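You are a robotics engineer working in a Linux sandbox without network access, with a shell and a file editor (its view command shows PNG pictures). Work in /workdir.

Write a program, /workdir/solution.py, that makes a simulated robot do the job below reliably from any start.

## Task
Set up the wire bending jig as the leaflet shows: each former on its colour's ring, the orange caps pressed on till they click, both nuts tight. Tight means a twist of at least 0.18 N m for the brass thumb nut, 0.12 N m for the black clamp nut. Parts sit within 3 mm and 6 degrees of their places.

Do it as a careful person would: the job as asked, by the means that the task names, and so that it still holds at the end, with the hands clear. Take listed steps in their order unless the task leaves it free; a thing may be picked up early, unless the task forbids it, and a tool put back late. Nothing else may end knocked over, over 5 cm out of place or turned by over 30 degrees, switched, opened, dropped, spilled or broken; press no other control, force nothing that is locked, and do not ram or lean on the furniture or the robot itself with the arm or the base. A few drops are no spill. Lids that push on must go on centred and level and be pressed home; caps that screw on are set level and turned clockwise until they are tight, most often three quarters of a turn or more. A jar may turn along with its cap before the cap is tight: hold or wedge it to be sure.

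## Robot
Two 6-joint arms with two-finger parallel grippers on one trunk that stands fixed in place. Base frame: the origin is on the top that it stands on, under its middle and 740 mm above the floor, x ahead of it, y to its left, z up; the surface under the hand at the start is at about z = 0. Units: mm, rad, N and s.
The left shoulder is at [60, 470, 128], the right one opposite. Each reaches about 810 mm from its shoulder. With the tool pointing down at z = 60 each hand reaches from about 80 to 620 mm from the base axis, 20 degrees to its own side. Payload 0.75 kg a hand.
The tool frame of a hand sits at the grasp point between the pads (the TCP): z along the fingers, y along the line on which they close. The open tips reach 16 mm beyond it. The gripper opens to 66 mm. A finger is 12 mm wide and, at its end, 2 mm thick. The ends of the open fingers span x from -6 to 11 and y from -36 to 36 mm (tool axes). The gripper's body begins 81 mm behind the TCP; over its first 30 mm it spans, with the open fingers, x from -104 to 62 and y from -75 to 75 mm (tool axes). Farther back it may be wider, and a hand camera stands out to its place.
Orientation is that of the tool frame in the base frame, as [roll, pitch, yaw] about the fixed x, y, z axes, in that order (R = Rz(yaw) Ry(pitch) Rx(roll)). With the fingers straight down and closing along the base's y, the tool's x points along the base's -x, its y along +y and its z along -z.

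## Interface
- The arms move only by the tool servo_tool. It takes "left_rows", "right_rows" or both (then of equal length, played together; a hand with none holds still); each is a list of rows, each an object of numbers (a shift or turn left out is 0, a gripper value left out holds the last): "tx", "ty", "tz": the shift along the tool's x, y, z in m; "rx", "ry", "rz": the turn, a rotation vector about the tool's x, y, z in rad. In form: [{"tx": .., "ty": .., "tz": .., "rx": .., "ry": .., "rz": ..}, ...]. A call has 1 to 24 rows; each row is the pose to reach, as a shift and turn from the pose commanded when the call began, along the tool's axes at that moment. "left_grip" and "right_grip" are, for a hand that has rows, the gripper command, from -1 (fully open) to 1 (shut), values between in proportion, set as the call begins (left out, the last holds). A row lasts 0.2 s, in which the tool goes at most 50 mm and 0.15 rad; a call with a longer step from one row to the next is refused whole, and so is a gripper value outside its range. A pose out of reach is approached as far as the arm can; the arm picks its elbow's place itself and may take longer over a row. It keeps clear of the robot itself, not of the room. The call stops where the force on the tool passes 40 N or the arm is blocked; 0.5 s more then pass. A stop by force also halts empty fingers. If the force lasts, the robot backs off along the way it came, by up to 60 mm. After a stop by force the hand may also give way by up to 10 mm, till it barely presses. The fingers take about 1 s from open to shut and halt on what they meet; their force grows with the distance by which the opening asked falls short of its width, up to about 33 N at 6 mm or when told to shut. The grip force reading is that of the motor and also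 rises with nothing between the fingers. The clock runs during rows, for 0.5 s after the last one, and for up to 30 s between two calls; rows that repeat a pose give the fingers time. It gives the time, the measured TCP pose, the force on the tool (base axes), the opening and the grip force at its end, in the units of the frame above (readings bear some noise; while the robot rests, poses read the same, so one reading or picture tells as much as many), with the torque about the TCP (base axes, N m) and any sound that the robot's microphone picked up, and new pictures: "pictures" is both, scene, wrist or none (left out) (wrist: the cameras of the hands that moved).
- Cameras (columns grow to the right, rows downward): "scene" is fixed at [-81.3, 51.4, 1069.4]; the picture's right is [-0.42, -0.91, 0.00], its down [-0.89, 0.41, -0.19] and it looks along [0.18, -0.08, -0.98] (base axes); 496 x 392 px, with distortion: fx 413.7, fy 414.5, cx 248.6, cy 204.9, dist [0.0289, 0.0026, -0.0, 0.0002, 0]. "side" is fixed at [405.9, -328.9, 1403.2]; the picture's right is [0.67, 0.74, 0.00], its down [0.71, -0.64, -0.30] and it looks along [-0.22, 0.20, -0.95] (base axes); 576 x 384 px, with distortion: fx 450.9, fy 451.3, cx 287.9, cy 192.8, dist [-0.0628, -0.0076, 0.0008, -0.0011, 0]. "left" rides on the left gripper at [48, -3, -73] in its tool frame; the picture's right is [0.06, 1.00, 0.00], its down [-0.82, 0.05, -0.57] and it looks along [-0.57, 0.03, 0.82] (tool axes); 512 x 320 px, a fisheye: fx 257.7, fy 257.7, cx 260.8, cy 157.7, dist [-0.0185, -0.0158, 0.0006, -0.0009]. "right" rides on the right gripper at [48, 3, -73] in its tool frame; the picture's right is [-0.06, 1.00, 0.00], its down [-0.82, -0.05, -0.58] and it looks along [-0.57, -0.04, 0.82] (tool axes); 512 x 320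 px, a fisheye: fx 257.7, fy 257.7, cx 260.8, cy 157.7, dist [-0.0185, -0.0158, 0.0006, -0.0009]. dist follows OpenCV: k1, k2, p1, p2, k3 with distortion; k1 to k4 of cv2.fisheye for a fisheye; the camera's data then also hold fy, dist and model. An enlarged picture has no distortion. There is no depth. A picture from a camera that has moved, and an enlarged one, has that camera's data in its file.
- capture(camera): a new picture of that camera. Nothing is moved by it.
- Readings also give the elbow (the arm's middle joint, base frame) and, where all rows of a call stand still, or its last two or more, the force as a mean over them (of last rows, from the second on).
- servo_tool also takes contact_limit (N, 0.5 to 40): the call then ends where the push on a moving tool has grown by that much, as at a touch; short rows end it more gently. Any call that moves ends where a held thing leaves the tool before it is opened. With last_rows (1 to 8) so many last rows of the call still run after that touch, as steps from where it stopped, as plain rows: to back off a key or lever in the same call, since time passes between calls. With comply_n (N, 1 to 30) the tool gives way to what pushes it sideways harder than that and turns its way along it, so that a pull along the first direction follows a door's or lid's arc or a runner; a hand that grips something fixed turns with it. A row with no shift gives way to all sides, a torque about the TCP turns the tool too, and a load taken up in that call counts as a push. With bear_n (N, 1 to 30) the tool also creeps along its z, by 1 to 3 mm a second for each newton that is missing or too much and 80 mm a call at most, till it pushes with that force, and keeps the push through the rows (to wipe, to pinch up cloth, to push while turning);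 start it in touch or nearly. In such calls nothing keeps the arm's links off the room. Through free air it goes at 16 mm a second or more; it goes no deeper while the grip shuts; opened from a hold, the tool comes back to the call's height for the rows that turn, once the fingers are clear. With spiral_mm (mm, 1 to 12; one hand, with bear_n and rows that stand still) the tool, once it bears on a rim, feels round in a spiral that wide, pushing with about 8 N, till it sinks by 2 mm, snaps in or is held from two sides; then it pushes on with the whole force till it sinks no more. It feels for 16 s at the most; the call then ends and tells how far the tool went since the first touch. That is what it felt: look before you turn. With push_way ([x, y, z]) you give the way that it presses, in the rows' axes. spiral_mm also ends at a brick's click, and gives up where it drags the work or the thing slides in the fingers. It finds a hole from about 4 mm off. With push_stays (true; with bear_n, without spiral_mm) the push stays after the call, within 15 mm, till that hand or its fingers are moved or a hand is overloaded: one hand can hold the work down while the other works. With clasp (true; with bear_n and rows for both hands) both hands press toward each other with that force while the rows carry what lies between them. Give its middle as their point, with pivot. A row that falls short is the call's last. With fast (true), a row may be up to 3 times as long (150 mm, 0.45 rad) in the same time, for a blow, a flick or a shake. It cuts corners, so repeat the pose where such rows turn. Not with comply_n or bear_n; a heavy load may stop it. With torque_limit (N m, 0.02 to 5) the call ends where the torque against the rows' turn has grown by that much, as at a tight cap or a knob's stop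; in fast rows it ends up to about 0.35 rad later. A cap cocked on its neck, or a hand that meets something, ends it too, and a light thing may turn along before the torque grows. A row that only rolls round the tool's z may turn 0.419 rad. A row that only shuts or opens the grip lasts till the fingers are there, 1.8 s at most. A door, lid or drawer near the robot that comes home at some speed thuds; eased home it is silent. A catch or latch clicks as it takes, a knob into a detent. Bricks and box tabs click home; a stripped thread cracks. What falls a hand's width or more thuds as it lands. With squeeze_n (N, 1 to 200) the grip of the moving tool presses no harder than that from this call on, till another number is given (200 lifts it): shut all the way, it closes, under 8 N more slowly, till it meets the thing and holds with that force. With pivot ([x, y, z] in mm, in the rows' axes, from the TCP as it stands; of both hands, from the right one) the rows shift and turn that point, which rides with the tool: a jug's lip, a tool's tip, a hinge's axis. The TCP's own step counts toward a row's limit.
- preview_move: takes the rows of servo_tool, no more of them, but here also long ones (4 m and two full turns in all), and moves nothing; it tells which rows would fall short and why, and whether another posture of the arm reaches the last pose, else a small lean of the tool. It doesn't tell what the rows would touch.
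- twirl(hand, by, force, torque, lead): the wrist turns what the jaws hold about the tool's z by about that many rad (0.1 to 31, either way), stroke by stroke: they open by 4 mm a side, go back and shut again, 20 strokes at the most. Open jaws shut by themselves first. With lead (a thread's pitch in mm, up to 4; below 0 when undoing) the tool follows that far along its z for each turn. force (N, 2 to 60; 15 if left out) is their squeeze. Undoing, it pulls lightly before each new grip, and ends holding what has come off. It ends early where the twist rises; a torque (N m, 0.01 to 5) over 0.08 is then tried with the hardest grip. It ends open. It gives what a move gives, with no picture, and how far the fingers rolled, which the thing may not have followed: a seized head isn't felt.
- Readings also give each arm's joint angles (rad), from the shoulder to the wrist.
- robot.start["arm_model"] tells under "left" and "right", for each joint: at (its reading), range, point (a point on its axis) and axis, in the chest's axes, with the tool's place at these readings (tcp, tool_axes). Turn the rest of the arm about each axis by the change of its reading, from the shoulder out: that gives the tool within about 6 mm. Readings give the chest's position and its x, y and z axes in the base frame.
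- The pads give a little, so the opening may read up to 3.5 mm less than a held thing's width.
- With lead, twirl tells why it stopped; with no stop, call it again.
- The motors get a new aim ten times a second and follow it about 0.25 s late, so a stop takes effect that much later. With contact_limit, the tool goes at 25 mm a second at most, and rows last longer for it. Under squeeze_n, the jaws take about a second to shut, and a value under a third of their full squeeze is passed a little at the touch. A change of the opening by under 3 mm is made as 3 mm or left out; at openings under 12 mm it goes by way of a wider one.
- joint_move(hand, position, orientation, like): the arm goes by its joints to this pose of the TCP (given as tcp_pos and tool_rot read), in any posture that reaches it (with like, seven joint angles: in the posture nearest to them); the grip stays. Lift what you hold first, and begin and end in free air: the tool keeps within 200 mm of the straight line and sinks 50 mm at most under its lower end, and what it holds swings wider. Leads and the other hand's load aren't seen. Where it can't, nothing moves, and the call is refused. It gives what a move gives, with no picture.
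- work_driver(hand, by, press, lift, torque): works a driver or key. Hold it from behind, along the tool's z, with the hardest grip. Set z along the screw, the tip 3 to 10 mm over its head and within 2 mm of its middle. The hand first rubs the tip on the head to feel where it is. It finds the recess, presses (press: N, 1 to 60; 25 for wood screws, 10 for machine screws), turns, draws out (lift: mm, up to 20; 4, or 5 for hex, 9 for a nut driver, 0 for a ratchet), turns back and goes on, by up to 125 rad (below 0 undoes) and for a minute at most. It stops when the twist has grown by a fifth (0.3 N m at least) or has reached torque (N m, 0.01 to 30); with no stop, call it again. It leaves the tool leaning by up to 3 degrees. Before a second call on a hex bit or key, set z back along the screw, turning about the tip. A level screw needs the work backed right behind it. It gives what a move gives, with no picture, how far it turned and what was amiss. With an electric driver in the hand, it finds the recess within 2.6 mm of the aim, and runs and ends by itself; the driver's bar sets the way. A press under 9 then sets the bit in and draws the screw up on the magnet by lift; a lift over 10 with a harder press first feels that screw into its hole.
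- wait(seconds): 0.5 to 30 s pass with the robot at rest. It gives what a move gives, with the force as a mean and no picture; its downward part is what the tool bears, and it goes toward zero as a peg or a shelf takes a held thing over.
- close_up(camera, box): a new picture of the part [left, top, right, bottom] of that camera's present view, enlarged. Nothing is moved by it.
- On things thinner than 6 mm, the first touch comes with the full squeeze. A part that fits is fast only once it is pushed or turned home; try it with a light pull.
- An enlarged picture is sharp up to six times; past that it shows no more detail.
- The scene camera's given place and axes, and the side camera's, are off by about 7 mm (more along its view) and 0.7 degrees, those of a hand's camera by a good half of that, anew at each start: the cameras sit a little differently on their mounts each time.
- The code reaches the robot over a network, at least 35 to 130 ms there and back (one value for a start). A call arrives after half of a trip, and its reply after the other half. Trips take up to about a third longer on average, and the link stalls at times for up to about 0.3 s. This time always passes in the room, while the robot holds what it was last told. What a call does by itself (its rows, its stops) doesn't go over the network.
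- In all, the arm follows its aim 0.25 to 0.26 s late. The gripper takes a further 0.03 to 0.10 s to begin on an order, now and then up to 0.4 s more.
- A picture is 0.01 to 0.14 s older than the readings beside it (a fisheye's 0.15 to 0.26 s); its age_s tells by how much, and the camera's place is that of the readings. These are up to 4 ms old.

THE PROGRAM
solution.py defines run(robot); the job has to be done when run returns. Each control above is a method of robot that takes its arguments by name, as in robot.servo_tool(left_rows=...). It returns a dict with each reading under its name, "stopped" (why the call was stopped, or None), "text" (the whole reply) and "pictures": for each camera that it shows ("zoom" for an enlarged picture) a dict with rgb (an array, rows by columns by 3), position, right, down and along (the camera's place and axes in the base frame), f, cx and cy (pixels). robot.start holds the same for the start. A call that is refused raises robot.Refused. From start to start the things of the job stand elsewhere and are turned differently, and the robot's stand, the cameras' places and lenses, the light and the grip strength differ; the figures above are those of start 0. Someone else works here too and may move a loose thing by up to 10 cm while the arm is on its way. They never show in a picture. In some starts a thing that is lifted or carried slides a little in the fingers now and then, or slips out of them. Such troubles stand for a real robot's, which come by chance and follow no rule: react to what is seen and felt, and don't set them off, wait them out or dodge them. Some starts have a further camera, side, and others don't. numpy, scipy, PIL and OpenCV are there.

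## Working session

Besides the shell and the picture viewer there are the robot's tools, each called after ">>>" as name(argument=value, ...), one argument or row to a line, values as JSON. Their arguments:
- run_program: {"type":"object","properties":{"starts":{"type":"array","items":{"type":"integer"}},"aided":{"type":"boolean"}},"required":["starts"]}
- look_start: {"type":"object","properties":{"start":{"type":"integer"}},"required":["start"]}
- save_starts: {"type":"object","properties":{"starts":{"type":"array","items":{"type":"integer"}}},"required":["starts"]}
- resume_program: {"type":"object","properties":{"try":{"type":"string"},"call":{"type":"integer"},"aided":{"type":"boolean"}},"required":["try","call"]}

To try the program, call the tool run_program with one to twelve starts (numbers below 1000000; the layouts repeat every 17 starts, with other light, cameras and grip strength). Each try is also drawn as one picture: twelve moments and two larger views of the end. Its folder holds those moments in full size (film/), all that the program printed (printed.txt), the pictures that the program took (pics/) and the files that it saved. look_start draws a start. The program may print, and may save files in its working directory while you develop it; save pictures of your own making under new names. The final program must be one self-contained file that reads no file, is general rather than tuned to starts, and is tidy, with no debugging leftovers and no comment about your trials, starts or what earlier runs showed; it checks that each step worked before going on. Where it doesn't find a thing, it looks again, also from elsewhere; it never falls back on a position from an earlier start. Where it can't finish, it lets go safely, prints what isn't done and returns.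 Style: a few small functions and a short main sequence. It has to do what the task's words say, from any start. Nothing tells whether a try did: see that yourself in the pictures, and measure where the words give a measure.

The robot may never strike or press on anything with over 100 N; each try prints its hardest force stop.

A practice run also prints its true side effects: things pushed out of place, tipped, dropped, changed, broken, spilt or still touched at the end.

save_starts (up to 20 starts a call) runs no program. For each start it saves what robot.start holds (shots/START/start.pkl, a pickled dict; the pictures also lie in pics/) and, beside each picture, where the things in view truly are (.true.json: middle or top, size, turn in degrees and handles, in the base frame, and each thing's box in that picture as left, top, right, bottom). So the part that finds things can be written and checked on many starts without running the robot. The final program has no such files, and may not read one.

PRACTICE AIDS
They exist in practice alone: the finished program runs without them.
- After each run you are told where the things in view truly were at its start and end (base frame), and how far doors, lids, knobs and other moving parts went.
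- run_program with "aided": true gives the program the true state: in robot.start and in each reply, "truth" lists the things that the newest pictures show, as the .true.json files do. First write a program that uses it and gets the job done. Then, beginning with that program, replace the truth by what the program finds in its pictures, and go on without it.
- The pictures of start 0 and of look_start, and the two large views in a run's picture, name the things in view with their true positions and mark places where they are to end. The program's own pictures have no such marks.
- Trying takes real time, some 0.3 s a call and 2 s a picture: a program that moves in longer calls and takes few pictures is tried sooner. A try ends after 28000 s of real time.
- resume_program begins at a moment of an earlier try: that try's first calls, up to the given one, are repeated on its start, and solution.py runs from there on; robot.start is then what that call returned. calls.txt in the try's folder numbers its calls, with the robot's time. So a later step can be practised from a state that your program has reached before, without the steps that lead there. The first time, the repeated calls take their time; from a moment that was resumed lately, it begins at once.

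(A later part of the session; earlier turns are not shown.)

>>> run_program(
  starts=[36,42,44,45,48,51,54,57],
  aided=true,
)

```text
start 36: the program ran to its end; ended at 1903 s after 956 calls; force stops 0; side effects: none; picture: runs/022_start36/film.png
truly, at the start (base frame, mm): wire jig plate middle [330.0, -5.0, 35.0], turned -90.0 degrees; gold wire spool middle [479.0, 426.0, 15.0], turned 92.0 degrees; brown brake disc middle [275.0, 426.0, 5.0], turned -88.0 degrees; steel roller middle [321.0, 427.0, 7.0], turned 64.0 degrees; steel roller middle [424.0, 360.0, 17.0], turned -63.0 degrees; steel roller middle [456.0, 237.0, 17.0], turned -174.0 degrees; red former middle [420.0, -253.0, 20.0], turned -90.0 degrees; yellow former middle [422.0, -323.0, 20.0], turned -90.0 degrees; green former middle [448.0, -402.0, 20.0], turned -161.0 degrees; blue former middle [365.0, -411.0, 20.0], turned 1.0 degrees; purple former middle [487.0, -357.0, 9.0], turned 94.0 degrees; slotted wire guide middle [310.0, -280.0, 26.0], turned 0.0 degrees; brass thumb nut middle [481.0, 301.0, 8.0], turned 25.0 degrees; orange axle cap middle [412.0, 416.0, 8.0], turned 47.0 degrees; orange axle cap middle [417.0, 242.0, 18.0], turned 163.0 degrees; orange axle cap middle [371.0, 423.0, 8.0], turned -25.0 degrees
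truly, at the end (base frame, mm): wire jig plate middle [330.0, -5.0, 35.0], turned -90.0 degrees; gold wire spool middle [358.0, 125.0, 31.0], turned 125.0 degrees; brown brake disc middle [358.0, 125.0, 51.0], turned -158.0 degrees; steel roller middle [354.0, 3.0, 23.0], turned -151.0 degrees; steel roller middle [314.0, 30.0, 23.0], turned 128.0 degrees; steel roller middle [354.0, 53.0, 23.0], turned -42.0 degrees; red former middle [365.0, -67.0, 26.0], turned -13.0 degrees; yellow former middle [292.0, -87.0, 26.0], turned -46.0 degrees; green former middle [376.0, -131.0, 26.0], turned 108.0 degrees; blue former middle [328.0, -151.0, 26.0], turned 46.0 degrees; purple former middle [284.0, -33.0, 26.0], turned 157.0 degrees; slotted wire guide middle [290.0, 93.0, 32.0], turned 90.0 degrees; brass thumb nut middle [358.0, 125.0, 63.0], turned -104.0 degrees; orange axle cap middle [354.0, 53.0, 38.0], turned -165.0 degrees; orange axle cap middle [354.0, 3.0, 38.0], turned -24.0 degrees; orange axle cap middle [314.0, 29.0, 38.0], turned 97.0 degrees
Trying the steel roller again: dropped on purpose.
Trying the steel roller again: dropped on purpose.
Trying the steel roller again: the left arm was stopped in row 6 (left hand): the held thing left the tool; the commanded pose is now the measured one.
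Trying the orange axle cap again: dropped on purpose.
Trying the red former again: dropped on purpose.
Trying the gold wire spool again: dropped on purpose.
Trying the gold wire spool again: the fingers did not get round it.
The jig is set up.
real 1510 cpu 86 pics 203

start 42: the program ran to its end; ended at 1824 s after 934 calls; force stops 0; side effects: none; picture: runs/022_start42/film.png
truly, at the start (base frame, mm): wire jig plate middle [230.0, -5.0, 35.0], turned -90.0 degrees; gold wire spool middle [318.0, 363.0, 25.0], turned -90.0 degrees; brown brake disc middle [320.0, 297.0, 15.0], turned -90.0 degrees; steel roller middle [198.0, 421.0, 7.0], turned 161.0 degrees; steel roller middle [262.0, 385.0, 17.0], turned 6.0 degrees; steel roller middle [366.0, 200.0, 13.0], turned -19.0 degrees; red former middle [365.0, -194.0, 17.0], turned 64.0 degrees; yellow former middle [214.0, -427.0, 10.0], turned -5.0 degrees; green former middle [378.0, -397.0, 15.0], turned -50.0 degrees; blue former middle [316.0, -294.0, 20.0], turned -126.0 degrees; purple former middle [302.0, -391.0, 20.0], turned 53.0 degrees; slotted wire guide middle [397.0, -314.0, 7.0], turned -45.0 degrees; brass thumb nut middle [320.0, 237.0, 18.0], turned -90.0 degrees; orange axle cap middle [210.0, 365.0, 18.0], turned -90.0 degrees; orange axle cap middle [259.0, 426.0, 8.0], turned 47.0 degrees; orange axle cap middle [210.0, 245.0, 18.0], turned -90.0 degrees
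truly, at the end (base frame, mm): wire jig plate middle [230.0, -5.0, 35.0], turned -90.0 degrees; gold wire spool middle [258.0, 125.0, 31.0], turned -38.0 degrees; brown brake disc middle [258.0, 125.0, 51.0], turned -101.0 degrees; steel roller middle [254.0, 3.0, 23.0], turned -96.0 degrees; steel roller middle [214.0, 30.0, 23.0], turned -170.0 degrees; steel roller middle [254.0, 54.0, 23.0], turned -160.0 degrees; red former middle [266.0, -67.0, 26.0], turned -26.0 degrees; yellow former middle [192.0, -87.0, 26.0], turned -89.0 degrees; green former middle [276.0, -131.0, 26.0], turned -57.0 degrees; blue former middle [228.0, -151.0, 26.0], turned -157.0 degrees; purple former middle [184.0, -33.0, 26.0], turned 99.0 degrees; slotted wire guide middle [190.0, 93.0, 32.0], turned 90.0 degrees; brass thumb nut middle [258.0, 125.0, 63.0], turned -33.0 degrees; orange axle cap middle [254.0, 53.0, 38.0], turned -104.0 degrees; orange axle cap middle [254.0, 3.0, 38.0], turned -48.0 degrees; orange axle cap middle [214.0, 29.0, 38.0], turned -33.0 degrees
Trying the slotted wire guide again: dropped on purpose.
Trying the steel roller again: dropped on purpose.
Trying the blue former again: dropped on purpose.
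Trying the gold wire spool again: dropped on purpose.
Trying the brass thumb nut again: dropped on purpose.
The jig is set up.
real 1580 cpu 131 pics 197

start 44: the program ran to its end; ended at 970 s after 489 calls; force stops 0; side effects: none; picture: runs/022_start44/film.png
truly, at the start (base frame, mm): wire jig plate middle [330.0, -105.0, 35.0], turned -90.0 degrees; gold wire spool middle [307.0, 330.0, 21.0], turned -120.0 degrees; brown brake disc middle [465.0, 299.0, 12.0], turned 81.0 degrees; steel roller middle [469.0, 163.0, 7.0], turned 125.0 degrees; steel roller middle [356.0, 212.0, 17.0], turned -92.0 degrees; steel roller middle [469.0, 235.0, 7.0], turned -122.0 degrees; red former middle [424.0, -346.0, 20.0], turned -93.0 degrees; yellow former middle [429.0, -483.0, 20.0], turned 114.0 degrees; green former middle [481.0, -372.0, 10.0], turned -122.0 degrees; blue former middle [328.0, -515.0, 15.0], turned -123.0 degrees; purple former middle [471.0, -431.0, 10.0], turned 60.0 degrees; slotted wire guide middle [283.0, -532.0, 16.0], turned 141.0 degrees; brass thumb nut middle [432.0, 111.0, 18.0], turned -141.0 degrees; orange axle cap middle [416.0, 320.0, 8.0], turned -22.0 degrees; orange axle cap middle [414.0, 268.0, 18.0], turned 56.0 degrees; orange axle cap middle [302.0, 154.0, 18.0], turned -92.0 degrees
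truly, at the end (base frame, mm): wire jig plate middle [330.0, -105.0, 35.0], turned -90.0 degrees; gold wire spool middle [307.0, 330.0, 21.0], turned -120.0 degrees; brown brake disc middle [465.0, 299.0, 12.0], turned 81.0 degrees; steel roller middle [314.0, -71.0, 23.0], turned 90.0 degrees; steel roller middle [354.0, -97.0, 23.0], turned -20.0 degrees; steel roller middle [472.0, 122.0, 12.0], turned -103.0 degrees; red former middle [425.0, -346.0, 20.0], turned -93.0 degrees; yellow former middle [430.0, -483.0, 20.0], turned 114.0 degrees; green former middle [481.0, -372.0, 10.0], turned -122.0 degrees; blue former middle [328.0, -515.0, 15.0], turned -123.0 degrees; purple former middle [471.0, -431.0, 10.0], turned 60.0 degrees; slotted wire guide middle [290.0, -7.0, 32.0], turned -90.0 degrees; brass thumb nut middle [431.0, 111.0, 18.0], turned -141.0 degrees; orange axle cap middle [416.0, 320.0, 8.0], turned -22.0 degrees; orange axle cap middle [413.0, 268.0, 18.0], turned 56.0 degrees; orange axle cap middle [302.0, 154.0, 18.0], turned -92.0 degrees
Trying the slotted wire guide again: dropped on purpose.
Trying the steel roller again: dropped on purpose.
CRASH File "solution.py", line 1579, in TRUE
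    t=min(LOG.truth,key=lambda t:norm(t['centre']-C-part.place)+999*(t['name']!=part.kind.name))
  File "solution.py", line 1579, in <lambda>
    t=min(LOG.truth,key=lambda t:norm(t['centre']-C-part.place)+999*(t['name']!=part.kind.name))
                                                    ^^^^^^^^^^
AttributeError: 'NoneType' object has no attribute 'place'

real 673 cpu 62 pics 149

start 45: the program ran to its end; ended at 2261 s after 1139 calls; force stops 0; side effects: none; picture: runs/022_start45/film.png
truly, at the start (base frame, mm): wire jig plate middle [230.0, -5.0, 35.0], turned -90.0 degrees; gold wire spool middle [265.0, 396.0, 25.0], turned -13.0 degrees; brown brake disc middle [320.0, 297.0, 15.0], turned -90.0 degrees; steel roller middle [378.0, 390.0, 7.0], turned -81.0 degrees; steel roller middle [371.0, 251.0, 12.0], turned 62.0 degrees; steel roller middle [349.0, 192.0, 7.0], turned -146.0 degrees; red former middle [320.0, -253.0, 20.0], turned -90.0 degrees; yellow former middle [270.0, -436.0, 10.0], turned -70.0 degrees; green former middle [378.0, -396.0, 10.0], turned -122.0 degrees; blue former middle [373.0, -291.0, 10.0], turned 28.0 degrees; purple former middle [345.0, -197.0, 10.0], turned 32.0 degrees; slotted wire guide middle [181.0, -447.0, 7.0], turned 0.0 degrees; brass thumb nut middle [371.0, 302.0, 10.0], turned -14.0 degrees; orange axle cap middle [210.0, 365.0, 18.0], turned -90.0 degrees; orange axle cap middle [164.0, 402.0, 9.0], turned -101.0 degrees; orange axle cap middle [210.0, 245.0, 18.0], turned -90.0 degrees
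truly, at the end (base frame, mm): wire jig plate middle [230.0, -5.0, 35.0], turned -90.0 degrees; gold wire spool middle [258.0, 125.0, 31.0], turned -56.0 degrees; brown brake disc middle [257.0, 125.0, 51.0], turned -108.0 degrees; steel roller middle [254.0, 3.0, 23.0], turned 112.0 degrees; steel roller middle [254.0, 53.0, 23.0], turned -160.0 degrees; steel roller middle [214.0, 29.0, 23.0], turned -122.0 degrees; red former middle [266.0, -67.0, 26.0], turned -130.0 degrees; yellow former middle [192.0, -87.0, 26.0], turned -103.0 degrees; green former middle [276.0, -131.0, 26.0], turned -76.0 degrees; blue former middle [228.0, -151.0, 26.0], turned -90.0 degrees; purple former middle [184.0, -34.0, 26.0], turned -14.0 degrees; slotted wire guide middle [190.0, 93.0, 32.0], turned -90.0 degrees; brass thumb nut middle [258.0, 125.0, 63.0], turned -102.0 degrees; orange axle cap middle [214.0, 29.0, 38.0], turned -16.0 degrees; orange axle cap middle [254.0, 3.0, 38.0], turned -117.0 degrees; orange axle cap middle [254.0, 53.0, 38.0], turned -103.0 degrees
Trying the steel roller again: dropped on purpose.
Trying the steel roller again: dropped on purpose.
Trying the orange axle cap again: dropped on purpose.
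Trying the orange axle cap again: dropped on purpose.
Trying the blue former again: dropped on purpose.
Trying the green former again: dropped on purpose.
The jig is set up.
real 1826 cpu 149 pics 251

start 48: the program ran to its end; ended at 1160 s after 574 calls; force stops 0; side effects: none; picture: runs/022_start48/film.png
truly, at the start (base frame, mm): wire jig plate middle [230.0, -5.0, 35.0], turned -90.0 degrees; gold wire spool middle [326.0, 398.0, 25.0], turned 61.0 degrees; brown brake disc middle [350.0, 290.0, 15.0], turned 153.0 degrees; steel roller middle [264.0, 375.0, 17.0], turned 99.0 degrees; steel roller middle [371.0, 211.0, 12.0], turned -49.0 degrees; steel roller middle [262.0, 245.0, 17.0], turned -90.0 degrees; red former middle [346.0, -228.0, 20.0], turned 32.0 degrees; yellow former middle [349.0, -317.0, 20.0], turned -81.0 degrees; green former middle [371.0, -417.0, 16.0], turned 80.0 degrees; blue former middle [320.0, -370.0, 20.0], turned -108.0 degrees; purple former middle [260.0, -310.0, 20.0], turned -90.0 degrees; slotted wire guide middle [210.0, -280.0, 26.0], turned 0.0 degrees; brass thumb nut middle [320.0, 237.0, 18.0], turned -90.0 degrees; orange axle cap middle [210.0, 365.0, 18.0], turned -90.0 degrees; orange axle cap middle [203.0, 425.0, 8.0], turned 51.0 degrees; orange axle cap middle [210.0, 245.0, 18.0], turned -90.0 degrees
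truly, at the end (base frame, mm): wire jig plate middle [230.0, -5.0, 35.0], turned -90.0 degrees; gold wire spool middle [326.0, 398.0, 25.0], turned 61.0 degrees; brown brake disc middle [350.0, 290.0, 15.0], turned 153.0 degrees; steel roller middle [214.0, 29.0, 23.0], turned 130.0 degrees; steel roller middle [339.0, 155.0, 12.0], turned 90.0 degrees; steel roller middle [254.0, 4.0, 23.0], turned -6.0 degrees; red former middle [346.0, -228.0, 20.0], turned 32.0 degrees; yellow former middle [349.0, -317.0, 20.0], turned -81.0 degrees; green former middle [371.0, -416.0, 16.0], turned 81.0 degrees; blue former middle [320.0, -370.0, 20.0], turned -108.0 degrees; purple former middle [260.0, -310.0, 20.0], turned -90.0 degrees; slotted wire guide middle [190.0, 93.0, 32.0], turned -90.0 degrees; brass thumb nut middle [320.0, 237.0, 18.0], turned -90.0 degrees; orange axle cap middle [210.0, 365.0, 18.0], turned -90.0 degrees; orange axle cap middle [203.0, 425.0, 8.0], turned 51.0 degrees; orange axle cap middle [210.0, 245.0, 18.0], turned -90.0 degrees
Trying the slotted wire guide again: dropped on purpose.
Trying the slotted wire guide again: the fingers did not get round it.
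Trying the slotted wire guide again: the fingers did not get round it.
Trying the slotted wire guide again: the fingers did not get round it.
Trying the steel roller again: dropped on purpose.
CRASH File "solution.py", line 1579, in TRUE
    t=min(LOG.truth,key=lambda t:norm(t['centre']-C-part.place)+999*(t['name']!=part.kind.name))
  File "solution.py", line 1579, in <lambda>
    t=min(LOG.truth,key=lambda t:norm(t['centre']-C-part.place)+999*(t['name']!=part.kind.name))
                                                    ^^^^^^^^^^
AttributeError: 'NoneType' object has no attribute 'place'

real 827 cpu 75 pics 176

start 51: the program ran to its end; ended at 2016 s after 1032 calls; force stops 0; side effects: none; picture: runs/022_start51/film.png
truly, at the start (base frame, mm): wire jig plate middle [230.0, -5.0, 35.0], turned -90.0 degrees; gold wire spool middle [370.0, 379.0, 22.0], turned -62.0 degrees; brown brake disc middle [296.0, 397.0, 15.0], turned -146.0 degrees; steel roller middle [234.0, 417.0, 12.0], turned 124.0 degrees; steel roller middle [167.0, 393.0, 7.0], turned 76.0 degrees; steel roller middle [262.0, 245.0, 17.0], turned -90.0 degrees; red former middle [347.0, -226.0, 20.0], turned 59.0 degrees; yellow former middle [381.0, -357.0, 10.0], turned 42.0 degrees; green former middle [341.0, -288.0, 20.0], turned -15.0 degrees; blue former middle [217.0, -427.0, 15.0], turned -29.0 degrees; purple former middle [320.0, -338.0, 20.0], turned -136.0 degrees; slotted wire guide middle [209.0, -282.0, 26.0], turned 2.0 degrees; brass thumb nut middle [376.0, 249.0, 8.0], turned 53.0 degrees; orange axle cap middle [376.0, 191.0, 8.0], turned 57.0 degrees; orange axle cap middle [316.0, 207.0, 18.0], turned -76.0 degrees; orange axle cap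 middle [210.0, 245.0, 18.0], turned -90.0 degrees
truly, at the end (base frame, mm): wire jig plate middle [230.0, -5.0, 35.0], turned -90.0 degrees; gold wire spool middle [258.0, 125.0, 31.0], turned -109.0 degrees; brown brake disc middle [257.0, 125.0, 51.0], turned 109.0 degrees; steel roller middle [254.0, 53.0, 23.0], turned -167.0 degrees; steel roller middle [254.0, 3.0, 23.0], turned -160.0 degrees; steel roller middle [214.0, 29.0, 23.0], turned -12.0 degrees; red former middle [266.0, -68.0, 26.0], turned 97.0 degrees; yellow former middle [192.0, -86.0, 26.0], turned -79.0 degrees; green former middle [276.0, -132.0, 26.0], turned -12.0 degrees; blue former middle [227.0, -151.0, 26.0], turned 24.0 degrees; purple former middle [184.0, -33.0, 26.0], turned -59.0 degrees; slotted wire guide middle [190.0, 93.0, 32.0], turned 90.0 degrees; brass thumb nut middle [258.0, 125.0, 63.0], turned 118.0 degrees; orange axle cap middle [214.0, 29.0, 38.0], turned -97.0 degrees; orange axle cap middle [254.0, 53.0, 38.0], turned 14.0 degrees; orange axle cap middle [254.0, 3.0, 38.0], turned 4.0 degrees
Trying the slotted wire guide again: dropped on purpose.
Trying the steel roller again: dropped on purpose.
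Trying the orange axle cap again: dropped on purpose.
Trying the purple former again: dropped on purpose.
Trying the blue former again: dropped on purpose.
Trying the yellow former again: dropped on purpose.
Trying the red former again: dropped on purpose.
Trying the brown brake disc again: dropped on purpose.
The jig is set up.
real 1657 cpu 92 pics 220

start 54: the program ran to its end; ended at 498 s after 267 calls; force stops 0; side effects: none; picture: runs/022_start54/film.png
truly, at the start (base frame, mm): wire jig plate middle [280.0, -105.0, 35.0], turned -90.0 degrees; gold wire spool middle [368.0, 263.0, 25.0], turned -90.0 degrees; brown brake disc middle [224.0, 315.0, 11.0], turned -130.0 degrees; steel roller middle [293.0, 326.0, 7.0], turned -62.0 degrees; steel roller middle [387.0, 325.0, 7.0], turned 65.0 degrees; steel roller middle [312.0, 145.0, 17.0], turned -90.0 degrees; red former middle [370.0, -353.0, 20.0], turned -90.0 degrees; yellow former middle [245.0, -537.0, 10.0], turned 108.0 degrees; green former middle [341.0, -527.0, 16.0], turned 10.0 degrees; blue former middle [429.0, -329.0, 10.0], turned -107.0 degrees; purple former middle [357.0, -439.0, 20.0], turned 59.0 degrees; slotted wire guide middle [260.0, -380.0, 26.0], turned 0.0 degrees; brass thumb nut middle [431.0, 259.0, 8.0], turned 177.0 degrees; orange axle cap middle [260.0, 265.0, 18.0], turned -90.0 degrees; orange axle cap middle [407.0, 208.0, 18.0], turned -129.0 degrees; orange axle cap middle [431.0, 149.0, 8.0], turned 175.0 degrees
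truly, at the end (base frame, mm): wire jig plate middle [280.0, -105.0, 35.0], turned -90.0 degrees; gold wire spool middle [368.0, 263.0, 25.0], turned -90.0 degrees; brown brake disc middle [224.0, 315.0, 11.0], turned -130.0 degrees; steel roller middle [293.0, 326.0, 7.0], turned -62.0 degrees; steel roller middle [387.0, 325.0, 7.0], turned 65.0 degrees; steel roller middle [312.0, 145.0, 17.0], turned -90.0 degrees; red former middle [370.0, -353.0, 20.0], turned -90.0 degrees; yellow former middle [245.0, -537.0, 10.0], turned 108.0 degrees; green former middle [341.0, -527.0, 16.0], turned 10.0 degrees; blue former middle [429.0, -329.0, 10.0], turned -107.0 degrees; purple former middle [357.0, -439.0, 20.0], turned 59.0 degrees; slotted wire guide middle [260.0, -380.0, 26.0], turned 0.0 degrees; brass thumb nut middle [431.0, 259.0, 8.0], turned 177.0 degrees; orange axle cap middle [260.0, 265.0, 18.0], turned -90.0 degrees; orange axle cap middle [407.0, 208.0, 18.0], turned -129.0 degrees; orange axle cap middle [431.0, 149.0, 8.0], turned 175.0 degrees
Trying the black clamp nut again: dropped on purpose.
CRASH File "solution.py", line 1579, in TRUE
    t=min(LOG.truth,key=lambda t:norm(t['centre']-C-part.place)+999*(t['name']!=part.kind.name))
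  File "solution.py", line 1579, in <lambda>
    t=min(LOG.truth,key=lambda t:norm(t['centre']-C-part.place)+999*(t['name']!=part.kind.name))
                                                    ^^^^^^^^^^
AttributeError: 'NoneType' object has no attribute 'place'

real 449 cpu 120 pics 125

start 57: the program ran to its end; ended at 1896 s after 961 calls; force stops 0; side effects: none; picture: runs/022_start57/film.png
truly, at the start (base frame, mm): wire jig plate middle [330.0, -5.0, 35.0], turned -90.0 degrees; gold wire spool middle [443.0, 365.0, 25.0], turned 114.0 degrees; brown brake disc middle [472.0, 226.0, 11.0], turned -109.0 degrees; steel roller middle [287.0, 417.0, 12.0], turned 47.0 degrees; steel roller middle [468.0, 279.0, 13.0], turned -177.0 degrees; steel roller middle [362.0, 245.0, 17.0], turned -90.0 degrees; red former middle [408.0, -253.0, 20.0], turned -94.0 degrees; yellow former middle [299.0, -417.0, 17.0], turned 166.0 degrees; green former middle [399.0, -405.0, 20.0], turned -119.0 degrees; blue former middle [453.0, -428.0, 10.0], turned 135.0 degrees; purple former middle [474.0, -257.0, 10.0], turned -1.0 degrees; slotted wire guide middle [297.0, -273.0, 26.0], turned -4.0 degrees; brass thumb nut middle [420.0, 237.0, 18.0], turned -90.0 degrees; orange axle cap middle [384.0, 421.0, 8.0], turned 24.0 degrees; orange axle cap middle [339.0, 422.0, 8.0], turned 88.0 degrees; orange axle cap middle [310.0, 245.0, 18.0], turned -90.0 degrees
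truly, at the end (base frame, mm): wire jig plate middle [330.0, -5.0, 35.0], turned -90.0 degrees; gold wire spool middle [358.0, 125.0, 31.0], turned 44.0 degrees; brown brake disc middle [358.0, 124.0, 51.0], turned 168.0 degrees; steel roller middle [314.0, 29.0, 23.0], turned 158.0 degrees; steel roller middle [353.0, 53.0, 23.0], turned -163.0 degrees; steel roller middle [353.0, 3.0, 23.0], turned 20.0 degrees; red former middle [365.0, -67.0, 26.0], turned 67.0 degrees; yellow former middle [292.0, -87.0, 26.0], turned 151.0 degrees; green former middle [376.0, -131.0, 26.0], turned -138.0 degrees; blue former middle [327.0, -151.0, 26.0], turned 104.0 degrees; purple former middle [284.0, -33.0, 26.0], turned -170.0 degrees; slotted wire guide middle [290.0, 92.0, 32.0], turned -90.0 degrees; brass thumb nut middle [358.0, 125.0, 63.0], turned -108.0 degrees; orange axle cap middle [354.0, 53.0, 38.0], turned 97.0 degrees; orange axle cap middle [354.0, 3.0, 38.0], turned 112.0 degrees; orange axle cap middle [314.0, 29.0, 38.0], turned -8.0 degrees
Trying the slotted wire guide again: it would not go down.
Trying the orange axle cap again: it is no longer where it was.
Trying the orange axle cap again: dropped on purpose.
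Trying the orange axle cap again: dropped on purpose.
Trying the blue former again: dropped on purpose.
Trying the yellow former again: dropped on purpose.
Trying the brown brake disc again: dropped on purpose.
Trying the brass thumb nut again: dropped on purpose.
The jig is set up.
real 1467 cpu 75 pics 200
```

```bash
cd /workdir && wc -l src/*.py && cat build.sh && cat src/g_find.py && cat dev/x.py
```

```text
  116 src/a_base.py
  227 src/b_sight.py
  240 src/c_parts.py
  210 src/d_arm.py
  229 src/e_plan.py
   80 src/f_start.py
  124 src/g_find.py
  288 src/h_job.py
 1514 total
#!/bin/bash
# ./build.sh            -> final program;  ./build.sh dev [extra.py] -> with logging hook
cd /workdir
if [ "$1" = dev ]; then (echo 'import os; os.environ["OPENBLAS_NUM_THREADS"]="1"'; cat src/*.py $2 dev/hook.py; cat dev/hook2.py 2>/dev/null) > solution.py; else cat src/*.py | grep -v '# DEV$' > solution.py; fi
cat src/*.py | grep -v '# DEV$' > dev/lib.py; python3 -c "import ast;ast.parse(open('solution.py').read());ast.parse(open('dev/lib.py').read())"
python3 dev/names.py solution.py dev/lib.py

# ---------------------------------------------------------------- searching the bench

def viewpoints(bench, arm, place, ahead, height, yaws=circle(24)):
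    """Tool poses, upright or leaning outward, that have a place that far ahead of them, and the strain of each."""
    upright = downward([*place[:2], height] - ahead * heading(yaws), yaws)
    outward = frame(place) @ spin(0.5, unit(np.cross(Z, place - arm.foot))) @ frame(-place)
    poses = np.concatenate([upright, outward @ upright])
    return poses, bench.strain(arm, poses) + 0.2 * norm(arm.joints_for(poses) - arm.joints, axis=1)


def nearest_arm(bench, place):
    return take_turn(bench, min(bench.arms, key=lambda arm: norm(arm.foot[:2] - place[:2])))


def overlap(a, b):
    return norm((a.place - b.place)[:2]) < 0.75 * (a.kind.half[:2].min() + b.kind.half[:2].min())


def sightings(bench, shots, low, high, kinds):
    """All that looks like a loose part in this area, best first."""
    grid = table_grid(low, high, 2.5, 0)
    ground = bench.ground(grid)
    free = ndimage.binary_erosion(np.isfinite(ground), iterations=2, border_value=1)
    seen = [Part(kind, *glimpse(kind, shots, place, bench.grounds(place))) for kind in kinds
            for place in likely_places(kind, shots, grid, free, ndimage.binary_erosion(ground == 0))]
    return sorted((part for part in seen if part.score > 0.12), key=lambda part: -part.score)


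def survey(bench, places):
    """Looks down at these places and renews what is known of the loose parts round them."""
    shots = []
    for place in places:
        arm = nearest_arm(bench, place)
        poses, strain = viewpoints(bench, arm, place, 25, 150)
        if np.isfinite(strain.min()):
            bench.move(arm, poses[strain.argmin()], OPEN)
            shots.append(arm.look())
    if not shots:
        return
    low, high = places.min(0)[:2] - 100, places.max(0)[:2] + 100
    if arm.side not in bench.mats:
        mat = spot_off_table(shots, low + 80, high - 80, MAT_HEIGHT, MAT_HALF)
        bench.mats[arm.side] = box(mat, *MAT_HALF, MAT_HEIGHT)
    bench.parts = [part for part in bench.parts
                   if part.placed or norm((places - part.place)[:, :2], axis=1).min() > 80]
    bench.hints = []
    missing = {kind: len(kind.seats) - sum(part.kind is kind for part in bench.parts) for kind in KINDS}
    kinds = [kind for kind in KINDS if missing[kind] > 0 and kind.side in bench.mats]
    for part in sightings(bench, shots, low, high, kinds):
        if not any(overlap(part, other) for other in bench.parts + bench.hints):
            (bench.parts if missing[part.kind] > 0 else bench.hints).append(part)
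            missing[part.kind] -= 1


def rows_of(xs, ys):
    """Places on a grid, in a to-and-fro order."""
    return np.array([(x, y, 0.0) for k, y in enumerate(ys) for x in xs[::(-1) ** k]])


def search_areas(bench, kind, last):
    """Ever wider sets of places to look at, beginning near where the part was last."""
    side = kind.side
    if last is not None:
        yield last * [1, 1, 0] + rows_of((-55, 55), (-55, 55))
    yield rows_of((-45, 45, 135), side * np.array([215, 320, 425]))
    yield rows_of((-140, -45, 45, 135), side * np.array([110, 0, -110]))
    yield np.vstack([rows_of((-145,), side * np.array([215, 320])), rows_of((0, 115, 230), [530 * side]),
                     rows_of((230,), side * np.array([420, 310]))])
    yield rows_of((-45, 45, 135), side * np.array([-215, -320, -425]))
    yield rows_of((-80, 0, 90, 170), side * np.array([180, 270, 370, 460]))


def close_views(bench, part):
    """Enlarged views of a part from two sides."""
    arm = nearest_arm(bench, part.place)
    poses, strain = viewpoints(bench, arm, part.place, 45, np.clip(part.place[2] + 55, 80, 120))
    rolls = arm.joints_for(poses)[:, 5]
    pairs = 1.2 * strain[:, None] + strain + 3 * (abs(rolls[:, None] - rolls) - 1.8) ** 2
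    for k in np.unravel_index(pairs.argmin(), pairs.shape) if np.isfinite(pairs.min()) else ():
        bench.move(arm, poses[k], OPEN)
        yield arm.look(part.place, 2 * norm(part.kind.half) + 45)


def inspect(bench, part):
    """Looks closely at a sighted part. Returns the part that is truly there, or None.

    A part that was laid on its side keeps its top at the end where it was.
    """
    shots, rivals = list(close_views(bench, part)), []
    grounds, bottom = bench.grounds(part.place), part.points[:, 2].min()
    grounds = [*grounds, bottom] if part.inspected and bottom > max(grounds) + 3 else grounds
    for place in part.place + np.vstack([0 * X, 10 * heading(circle(6))]):
        if shots and all(rival.score < 0.35 for rival in rivals):
            rivals += [Part(kind, *locate(kind, shots, place, grounds), True)
                       for kind in KINDS if kind.colour == part.kind.colour]
    found = max((rival for rival in rivals if rival.score > 0.27), key=lambda rival: rival.score, default=None)
    if found and part.inspected and found.pose[:2, 2] @ part.pose[:2, 2] < -0.8:
        found.pose = found.pose @ spin(np.pi, X)
    return found


def find(bench, kind):
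    """A loose part of this kind, measured afresh; None if the whole bench shows none."""
    areas = last = None
    while True:
        known = [part for part in bench.parts + bench.hints if not part.placed
                 and (part.kind is kind or part.kind.colour == kind.colour and not part.inspected)]
        if not known:
            areas = areas or search_areas(bench, kind, last)
            places = next(areas, None)
            if places is None:
                return None
            survey(bench, places)
            continue
        part = max(known, key=lambda part: part.score + (part.kind is kind))
        found = inspect(bench, part)
        (bench.parts if part in bench.parts else bench.hints).remove(part)
        if found:
            bench.parts = [other for other in bench.parts if other.placed or not overlap(found, other)] + [found]
            if found.kind is kind:
                return found
        last = part.place if last is None else last


_carry0=carry; _RNG=None; _done=set()
def carry(bench,journey,arm,hold):
    global _RNG
    _RNG=_RNG or np.random.default_rng(int(abs(arm.mount[0,3])*1e6)%100000)
    key=(journey.part.kind.name,journey.seat)
    if key not in _done:
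        _done.add(key)
        if _RNG.random()<.36:
            kind,goal=journey.part.kind,journey.goal(arm,hold)
            hover=frame((kind.pin-kind.level+3 if journey.on_pin(goal) else 5)*Z)@goal
            arm.line(frame(30*Z)@arm.pose)
            play=arm.play
            def cut(path,gap=None):
                k=max(1,int(len(path)*_RNG.uniform(.15,.85))); play(path[:k]); play([path[k-1]]*2,min(arm.gap+12,66)); play([path[k-1]]*4,0)
                D('DROP',kind.name[:12],arm.pose[:3,3].round()); raise Setback('dropped on purpose')
            arm.play=cut
            try: bench.move(arm,frame(7*Z)@hover@hold)
            finally: del arm.play
    return _carry0(bench,journey,arm,hold)
```

```bash
cd /workdir && cat src/c_parts.py
```

```text
# ---------------------------------------------------------------- finding parts

SMOOTH, CREASE, GROOVE, HOLE, OUTLINE = range(5)
EDGE_WORTH = np.array([0, 0.7, 0.6, 1.0, 1.0])


def ring(radius, z, first, second, out, sort, count):
    """Edge points round the axis. The two faces' normals and the way out are given as (outward, upward)."""
    return [(radius * way + z * Z, np.cross(Z, way), *(r * way + up * Z for r, up in (first, second, out)), sort)
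            for way in heading(circle(count))]


def turned(profile, holes, bevel=0.0, groove=0.0):
    """The edges of a round part, from its profile going up and its holes' rims, all as (radius, z)."""
    corners = np.array([(0, profile[0][1]), *profile, (0, profile[-1][1])], float)
    normals = unit(np.diff(corners, axis=0))[:, ::-1] * [1, -1]
    edges = [edge for r, z in holes for edge in ring(r, z, (0, z), (0, z), (-1, 0), HOLE, 16)]
    for corner, below, above in zip(profile, normals, normals[1:]):
        out, sort = below + above, CREASE if below @ above < 0.72 else SMOOTH
        edges += ring(*(corner - bevel * (1 - below @ above) * out), below, above, out, sort, 32)
    radius, ways = corners[:, 0].max(), heading(np.arange(33) * np.pi / 16)
    low, high = corners[corners[:, 0] == radius, 1]
    edges += [(radius * unit(a + b) + z * Z, Z, a, b, a + b, SMOOTH)
              for a, b in zip(ways, ways[1:]) for z in np.linspace(low + 1.5, high - 1.5, 6) if abs(z) >= groove]
    for z in (groove, -groove) if groove else ():
        edges += ring(radius, z, (1, 0), (1, 0), (0, -z), GROOVE, 20)
    return [np.array(column) for column in zip(*edges)]


def slotted(half, bevel=0.3):
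    """The edges of a block with a slot in its top."""
    edges = []
    for (a, b, along), s, t in product(((X, Y, Z), (Y, Z, X), (Z, X, Y)), (1, -1), (1, -1)):
        edges += [((s * a + t * b + f * along) * (half - bevel), along, s * a, t * b, s * a + t * b, CREASE)
                  for f in np.linspace(-0.8, 0.8, 2 * round(along @ half / 4))]
    for s, t, f in product((1, -1), (1, -1), np.linspace(0.2, 0.85, 4)):
        edges.append((s * X + (t * Y + f * Z) * half, Z, t * Y, t * Y, -s * X, HOLE))
        edges.append((s * X + (t * f * Y + Z) * half, Y, Z, Z, -s * X, HOLE))
    return [np.array(column) for column in zip(*edges)]


@dataclass(eq=False)
class Kind:
    """A sort of part. Its frame lies in its middle, with z pointing up once it is in place.

    It is looked for first on one side of the plate. Level is how high it sits over the sheet, and pin is the top
    of what takes it. A nut has the pitch of its thread and the torque at which it is tight.
    """
    name: str
    side: int
    colour: tuple
    edges: list
    seats: list
    level: float
    pin: float
    pitch: float = 0.0
    torque: float = 0.0

    @cached_property
    def half(self):
        return self.edges[0].max(0)

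    def seated(self, seat):
        return frame([*seat, SHEET + 0.6 + self.level + self.half[2]])

    def width(self, holds):
        """Its width between the fingers."""
        return 2 * (self.half[abs(holds[..., :3, 1]).argmax(-1)])


def former(colour, radius, hue, saturation):
    edges = turned([(radius, -10), (radius, 10)], [(3.2, 10), (4.8, -10)], bevel=0.25)
    return Kind(colour + " former", RIGHT, (hue, (saturation, 2), ANY), edges, [RINGS[colour][:2]], level=0, pin=16)


CLAMP_NUT = Kind("black clamp nut", RIGHT, BLACK,
                 turned([(8, -7.5), (12.1, -5), (12.1, 7.5)], [(3.2, 7.5), (3.2, -7.5)]),
                 [STUD], level=5.3, pin=21, pitch=1.0, torque=0.12)
GUIDE = Kind("slotted wire guide", RIGHT, BLACK, slotted(np.array([13, 7, 16])), [SOCKET], level=0, pin=9)
ROLLER = Kind("steel roller", LEFT, (ANY, GREY, ANY),
              turned([(12.4, -7), (13, -6), (13, 6), (12.4, 7)], [(5.25, 7), (5.25, -7)], groove=2),
              AXLES, level=0, pin=23)
CAP = Kind("orange axle cap", LEFT, ((10, 39), (0.55, 2), ANY),
           turned([(8.9, -7.5), (8.9, 4.1), (4.4, 7.5)], [(3.2, -6.8)], bevel=0.2), AXLES, level=15, pin=23)
FORMERS = [former("purple", 9.5, (250, 295), 0.25), former("blue", 12.5, (210, 246), 0.3),
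           former("green", 15.5, (118, 155), 0.37), former("yellow", 19, (43, 66), 0.45),
           former("red", 23, (-12, 13), 0.35)]
SPOOL = Kind("gold wire spool", LEFT, (ANY, GREY, (0.25, 2)),
             turned([(27, -15), (27, 15)], [(4.5, 15), (4.5, -15)], groove=12.5), [SPINDLE], level=0, pin=54)
DISC = Kind("brown brake disc", LEFT, ((8, 29), (0.22, 0.66), ANY),
            turned([(17, -5), (17, 5)], [(4.5, 5), (4.5, -5)]), [SPINDLE], level=30, pin=54)
THUMB_NUT = Kind("brass thumb nut", LEFT, ((31, 75), (0.48, 2), ANY),
                 turned([(9, -7.5), (14.6, -3), (14.6, 7.5)], [(4.15, 7.5), (4.15, -7.5)]),
                 [SPINDLE], level=39.8, pin=54, pitch=1.25, torque=0.18)
THREAD_TURNS = 6
KINDS = [CLAMP_NUT, GUIDE, ROLLER, CAP, *FORMERS, SPOOL, DISC, THUMB_NUT]


@dataclass(eq=False)
class Part:
    kind: Kind
    pose: np.ndarray
    score: float = 0.0
    inspected: bool = False
    placed: bool = False

    @property
    def place(self):
        return self.pose[:3, 3]

    @property
    def points(self):
        return apply(self.pose, self.kind.edges[0])


def seek_edges(kind, shot, image, poses, reach):
    """For each pose and edge point: its response to a move, how far off it is seen, how clearly, and its worth."""
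    points, tangents, first, second, outs, sorts = kind.edges
    sight = apply(inv(poses), shot.pose[None, :3, 3]) - points
    facing, also = dot(sight, first) > 0, dot(sight, second) > 0
    sorts = np.where(facing != also, OUTLINE, sorts * facing * ((sorts != GROOVE) | (reach < 2.2)))
    which, edge = np.nonzero(sorts)
    sight, sort = unit(sight[which, edge]), sorts[which, edge]
    normals = np.cross(sight, tangents[edge])
    squareness = np.minimum(4 * np.minimum(dot(sight, first[edge]), dot(sight, second[edge])), 1)
    worth = EDGE_WORTH[sort] * norm(normals, axis=1) * np.where(sort == OUTLINE, 1, squareness)
    normals = unit(normals * dot(normals, outs[edge])[:, None])
    levers, normals = rotate(poses[which], np.stack([points[edge], normals], 1)).swapaxes(0, 1)
    pixels, beside = shot.project(poses[which, :3, 3] + levers + np.array([0 * normals, normals]))
    offsets = np.linspace(-1.35, 1.35, 23) * reach
    values = sample(image, pixels[:, None] + offsets[:, None] * (beside - pixels)[:, None])
    inner, outer, within, beyond = values[:, 1:-3, :3], values[:, 3:-1, :3], values[:, :-4, 3], values[:, 4:, 3]
    change = (outer - inner) / ((outer + inner) @ np.float32([0.015] * 3) + 0.02)[..., None]
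    sort, grey = sort[:, None], kind.colour[1] == GREY
    contrast = abs(change) @ np.float32([1 / 3] * 3)
    fitting = within * np.select([sort == OUTLINE, sort == CREASE], [1 - (0.15 if grey else 0.7) * beyond, beyond], 1)
    nearness = 1 / (1 + 0.4 * (offsets[2:-2] / reach) ** 2)
    misses, clearness = peaks(fitting * nearness * contrast / (1 + contrast), offsets[2:-2])
    found = np.zeros(sorts.shape + (9,))
    found[which, edge] = np.c_[normals, np.cross(levers, normals), misses, clearness, worth * shot.shows(pixels)]
    return found


def fit(kind, shots, poses, stages, spread, slack, lenience=0.0):
    """Draws guessed poses onto a part's edges, keeping fewer at each stage. Returns the poses and scores, best first.

    A guess may be off by spread (three shifts, three turns). Each picture may be off by slack, and by more
    along its line of sight.
    """
    images = [np.dstack([shot.smooth, np.maximum(shot.likeness(kind.colour), lenience) * shot.clear])
              for shot in shots]
    vague = [0.2 * (shot.pose[:3, 3] - poses[0, :3, 3]) / kind.half[0] for shot in shots]
    prior = inv(block_diag(np.diag(np.square(spread)), *(slack ** 2 * np.eye(3) + np.outer(v, v) for v in vague)))
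    moved = np.zeros((len(poses), len(prior)))
    for reach, keep in stages:
        shifts = moved[:, 6:].reshape(len(poses), -1, 3).swapaxes(0, 1)
        found = np.stack([seek_edges(kind, shot, image, frame(shift) @ poses, reach)
                          for shot, image, shift in zip(shots, images, shifts)], 1)
        own = (np.eye(len(shots))[:, None, :, None] * found[..., None, :3]).reshape(found.shape[:3] + (-1,))
        found = np.concatenate([found[..., 6:], found[..., :6], own], -1).reshape(len(poses), -1, 3 + len(prior))
        found = np.take_along_axis(found, np.argsort(-found[..., 2:3], 1)[:, :(found[..., 2] > 0).sum(1).max() + 1], 1)
        misses, clearness, worth, slopes = found[..., 0], found[..., 1], found[..., 2], found[..., 3:]
        weights = worth * (clearness * 3 / reach) ** 2
        step, _ = robust_step(slopes, misses, reach * np.array([1.5, 0.8, 0.5, 0.35]), prior, -moved, weights)
        near = np.exp(-((dot(slopes, step[:, None]) - misses) / (0.3 * reach)) ** 2)
        scores = dot(worth, clearness * near) / np.sqrt(60 * len(shots) * (worth.sum(1) + 5))
        poses = frame(poses[:, :3, 3] + step[:, :3], (turn(step[:, 3:6]) @ poses)[:, :3, :3])
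        best = np.argsort(-scores)[:keep]
        poses, scores, moved = poses[best], scores[best], (moved + step)[best]
    return poses, scores


def depth(kind, poses):
    """How far the part reaches down from its middle."""
    return -(poses[..., 2, :3] @ kind.edges[0].T).min(-1)


def attitudes(kind, tilts):
    """Ways in which a part may be turned, about 30 degrees apart."""
    leans = [tilt * way for tilt in np.radians(tilts)
             for way in heading(np.arange(0, 6.2, 0.55 / max(np.sin(tilt), 0.01)))]
    spins = np.arange(0, np.pi, np.pi / 6 if kind is GUIDE else np.pi)
    return (turn(leans)[:, None] @ turn(np.outer(spins, Z))).reshape(-1, 4, 4)


def guesses(kind, place, turns, grounds):
    """Poses in which a part may lie about there, on ground of one of these heights."""
    upright = turns[turns[:, 2, 2] > 0.99]
    poses = np.concatenate([turns, *(frame(5 * way) @ upright for way in heading(circle(5)))])
    poses = frame([*place[:2], 0] + depth(kind, poses)[:, None] * Z) @ poses
    return np.concatenate([frame(height * Z) @ poses for height in grounds])


def glimpse(kind, shots, place, grounds):
    """The rough pose of a part that may lie about there, and how well it matches these wide views."""
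    rim = place + norm(kind.half) * heading(circle(6))
    shots = sorted(shots, key=lambda shot: norm(shot.pose[:3, 3] - place) - 40 * shot.shows(shot.project(rim)).sum())
    shots = [shot for shot in shots if shot.shows(shot.project(place))][:3] or shots[:1]
    poses = guesses(kind, place, attitudes(kind, (0, 30, 90, 180) if kind is CAP else (0, 30, 90)), grounds)
    poses, scores = fit(kind, shots, poses, ((6, 16), (4.5, 6), (3.5, 3), (3, 1)), [6, 6, 4, 0.3, 0.3, 0.3], 1.2)
    return poses[0], scores[0]


def locate(kind, shots, place, grounds):
    """The pose of a part that lies about there, and how well it matches these close views."""
    turns, spread = attitudes(kind, range(0, 181, 30)), np.array([10, 10, 10, 1, 1, 1])
    poses = guesses(kind, place, turns, grounds)
    poses, _ = fit(kind, shots, poses, ((7, 40), (5, 20), (3.5, 10), (2.5, 5)), spread / 2, 0.7)
    poses = np.concatenate([poses, frame(poses[0, :3, 3]) @ turns])
    poses, _ = fit(kind, shots, poses, ((3.5, 30), (2.5, 12), (2, 4)), spread / 5, 0.7)
    flipped = frame(np.outer([-3, 0, 3], Z)) @ turn(np.pi * X)
    poses = np.concatenate([poses, poses[0] @ flipped])
    poses, scores = fit(kind, shots, poses, ((2, 7), (1.5, 7), (1.2, 7)), spread / 5, 0.7)
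    pose = poses[np.argmax(scores + 0.006 * poses[:, 2, 2])]
    up = pose[2, :3]
    levelling = turn(np.cross(up[2] * Z, up) * (abs(up[2]) > 0.993))
    return pose @ levelling @ spin(np.pi * (kind in (ROLLER, SPOOL, DISC) and up[2] < 0), X), scores[0]


def likely_places(kind, shots, grid, free, bare):
    """Where on the free ground a patch of the part's colour and size shows; for a roller, its dark hole."""
    grid = grid + (19 if kind is ROLLER else 5 + 1.4 * kind.half[2]) * Z
    if kind.colour[1] != GREY:
        view, seen = from_above(shots, [shot.likeness(kind.colour) for shot in shots], grid)
    elif kind is SPOOL:
        view, seen = from_above(shots, [np.log(shot.smooth.min(2) + 0.1) for shot in shots], grid)
    else:
        view, seen = from_above(shots, [-np.log(shot.hsv[2] + 0.1) for shot in shots], grid)
    if kind.colour == BLACK:
        off_table = [1 - shot.likeness(TABLE_COLOUR) for shot in shots]
        view += 0.5 * bare * from_above(shots, off_table, grid * [1, 1, 0] + 12 * Z)[0]
    weight, size = 1.0 * (seen & free), (5 if kind is ROLLER else kind.half[0]) / (grid[1, 0, 0] - grid[0, 0, 0])
    patch = ndimage.gaussian_filter(view * weight, size / 2) / (ndimage.gaussian_filter(weight, size / 2) + 1e-6)
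    patch = np.where(weight, patch, np.median(patch[weight == weight.max()]))
    around = [ndimage.shift(patch, 1.8 * size * way[:2], order=0, mode="nearest") for way in heading(circle(16))]
    salience = (patch - np.percentile(around, 80, axis=0)) * weight
    tops = (salience == ndimage.maximum_filter(salience, 9)) & (salience > 0.1)
    return grid[tops][np.argsort(-salience[tops])[:9]]
```

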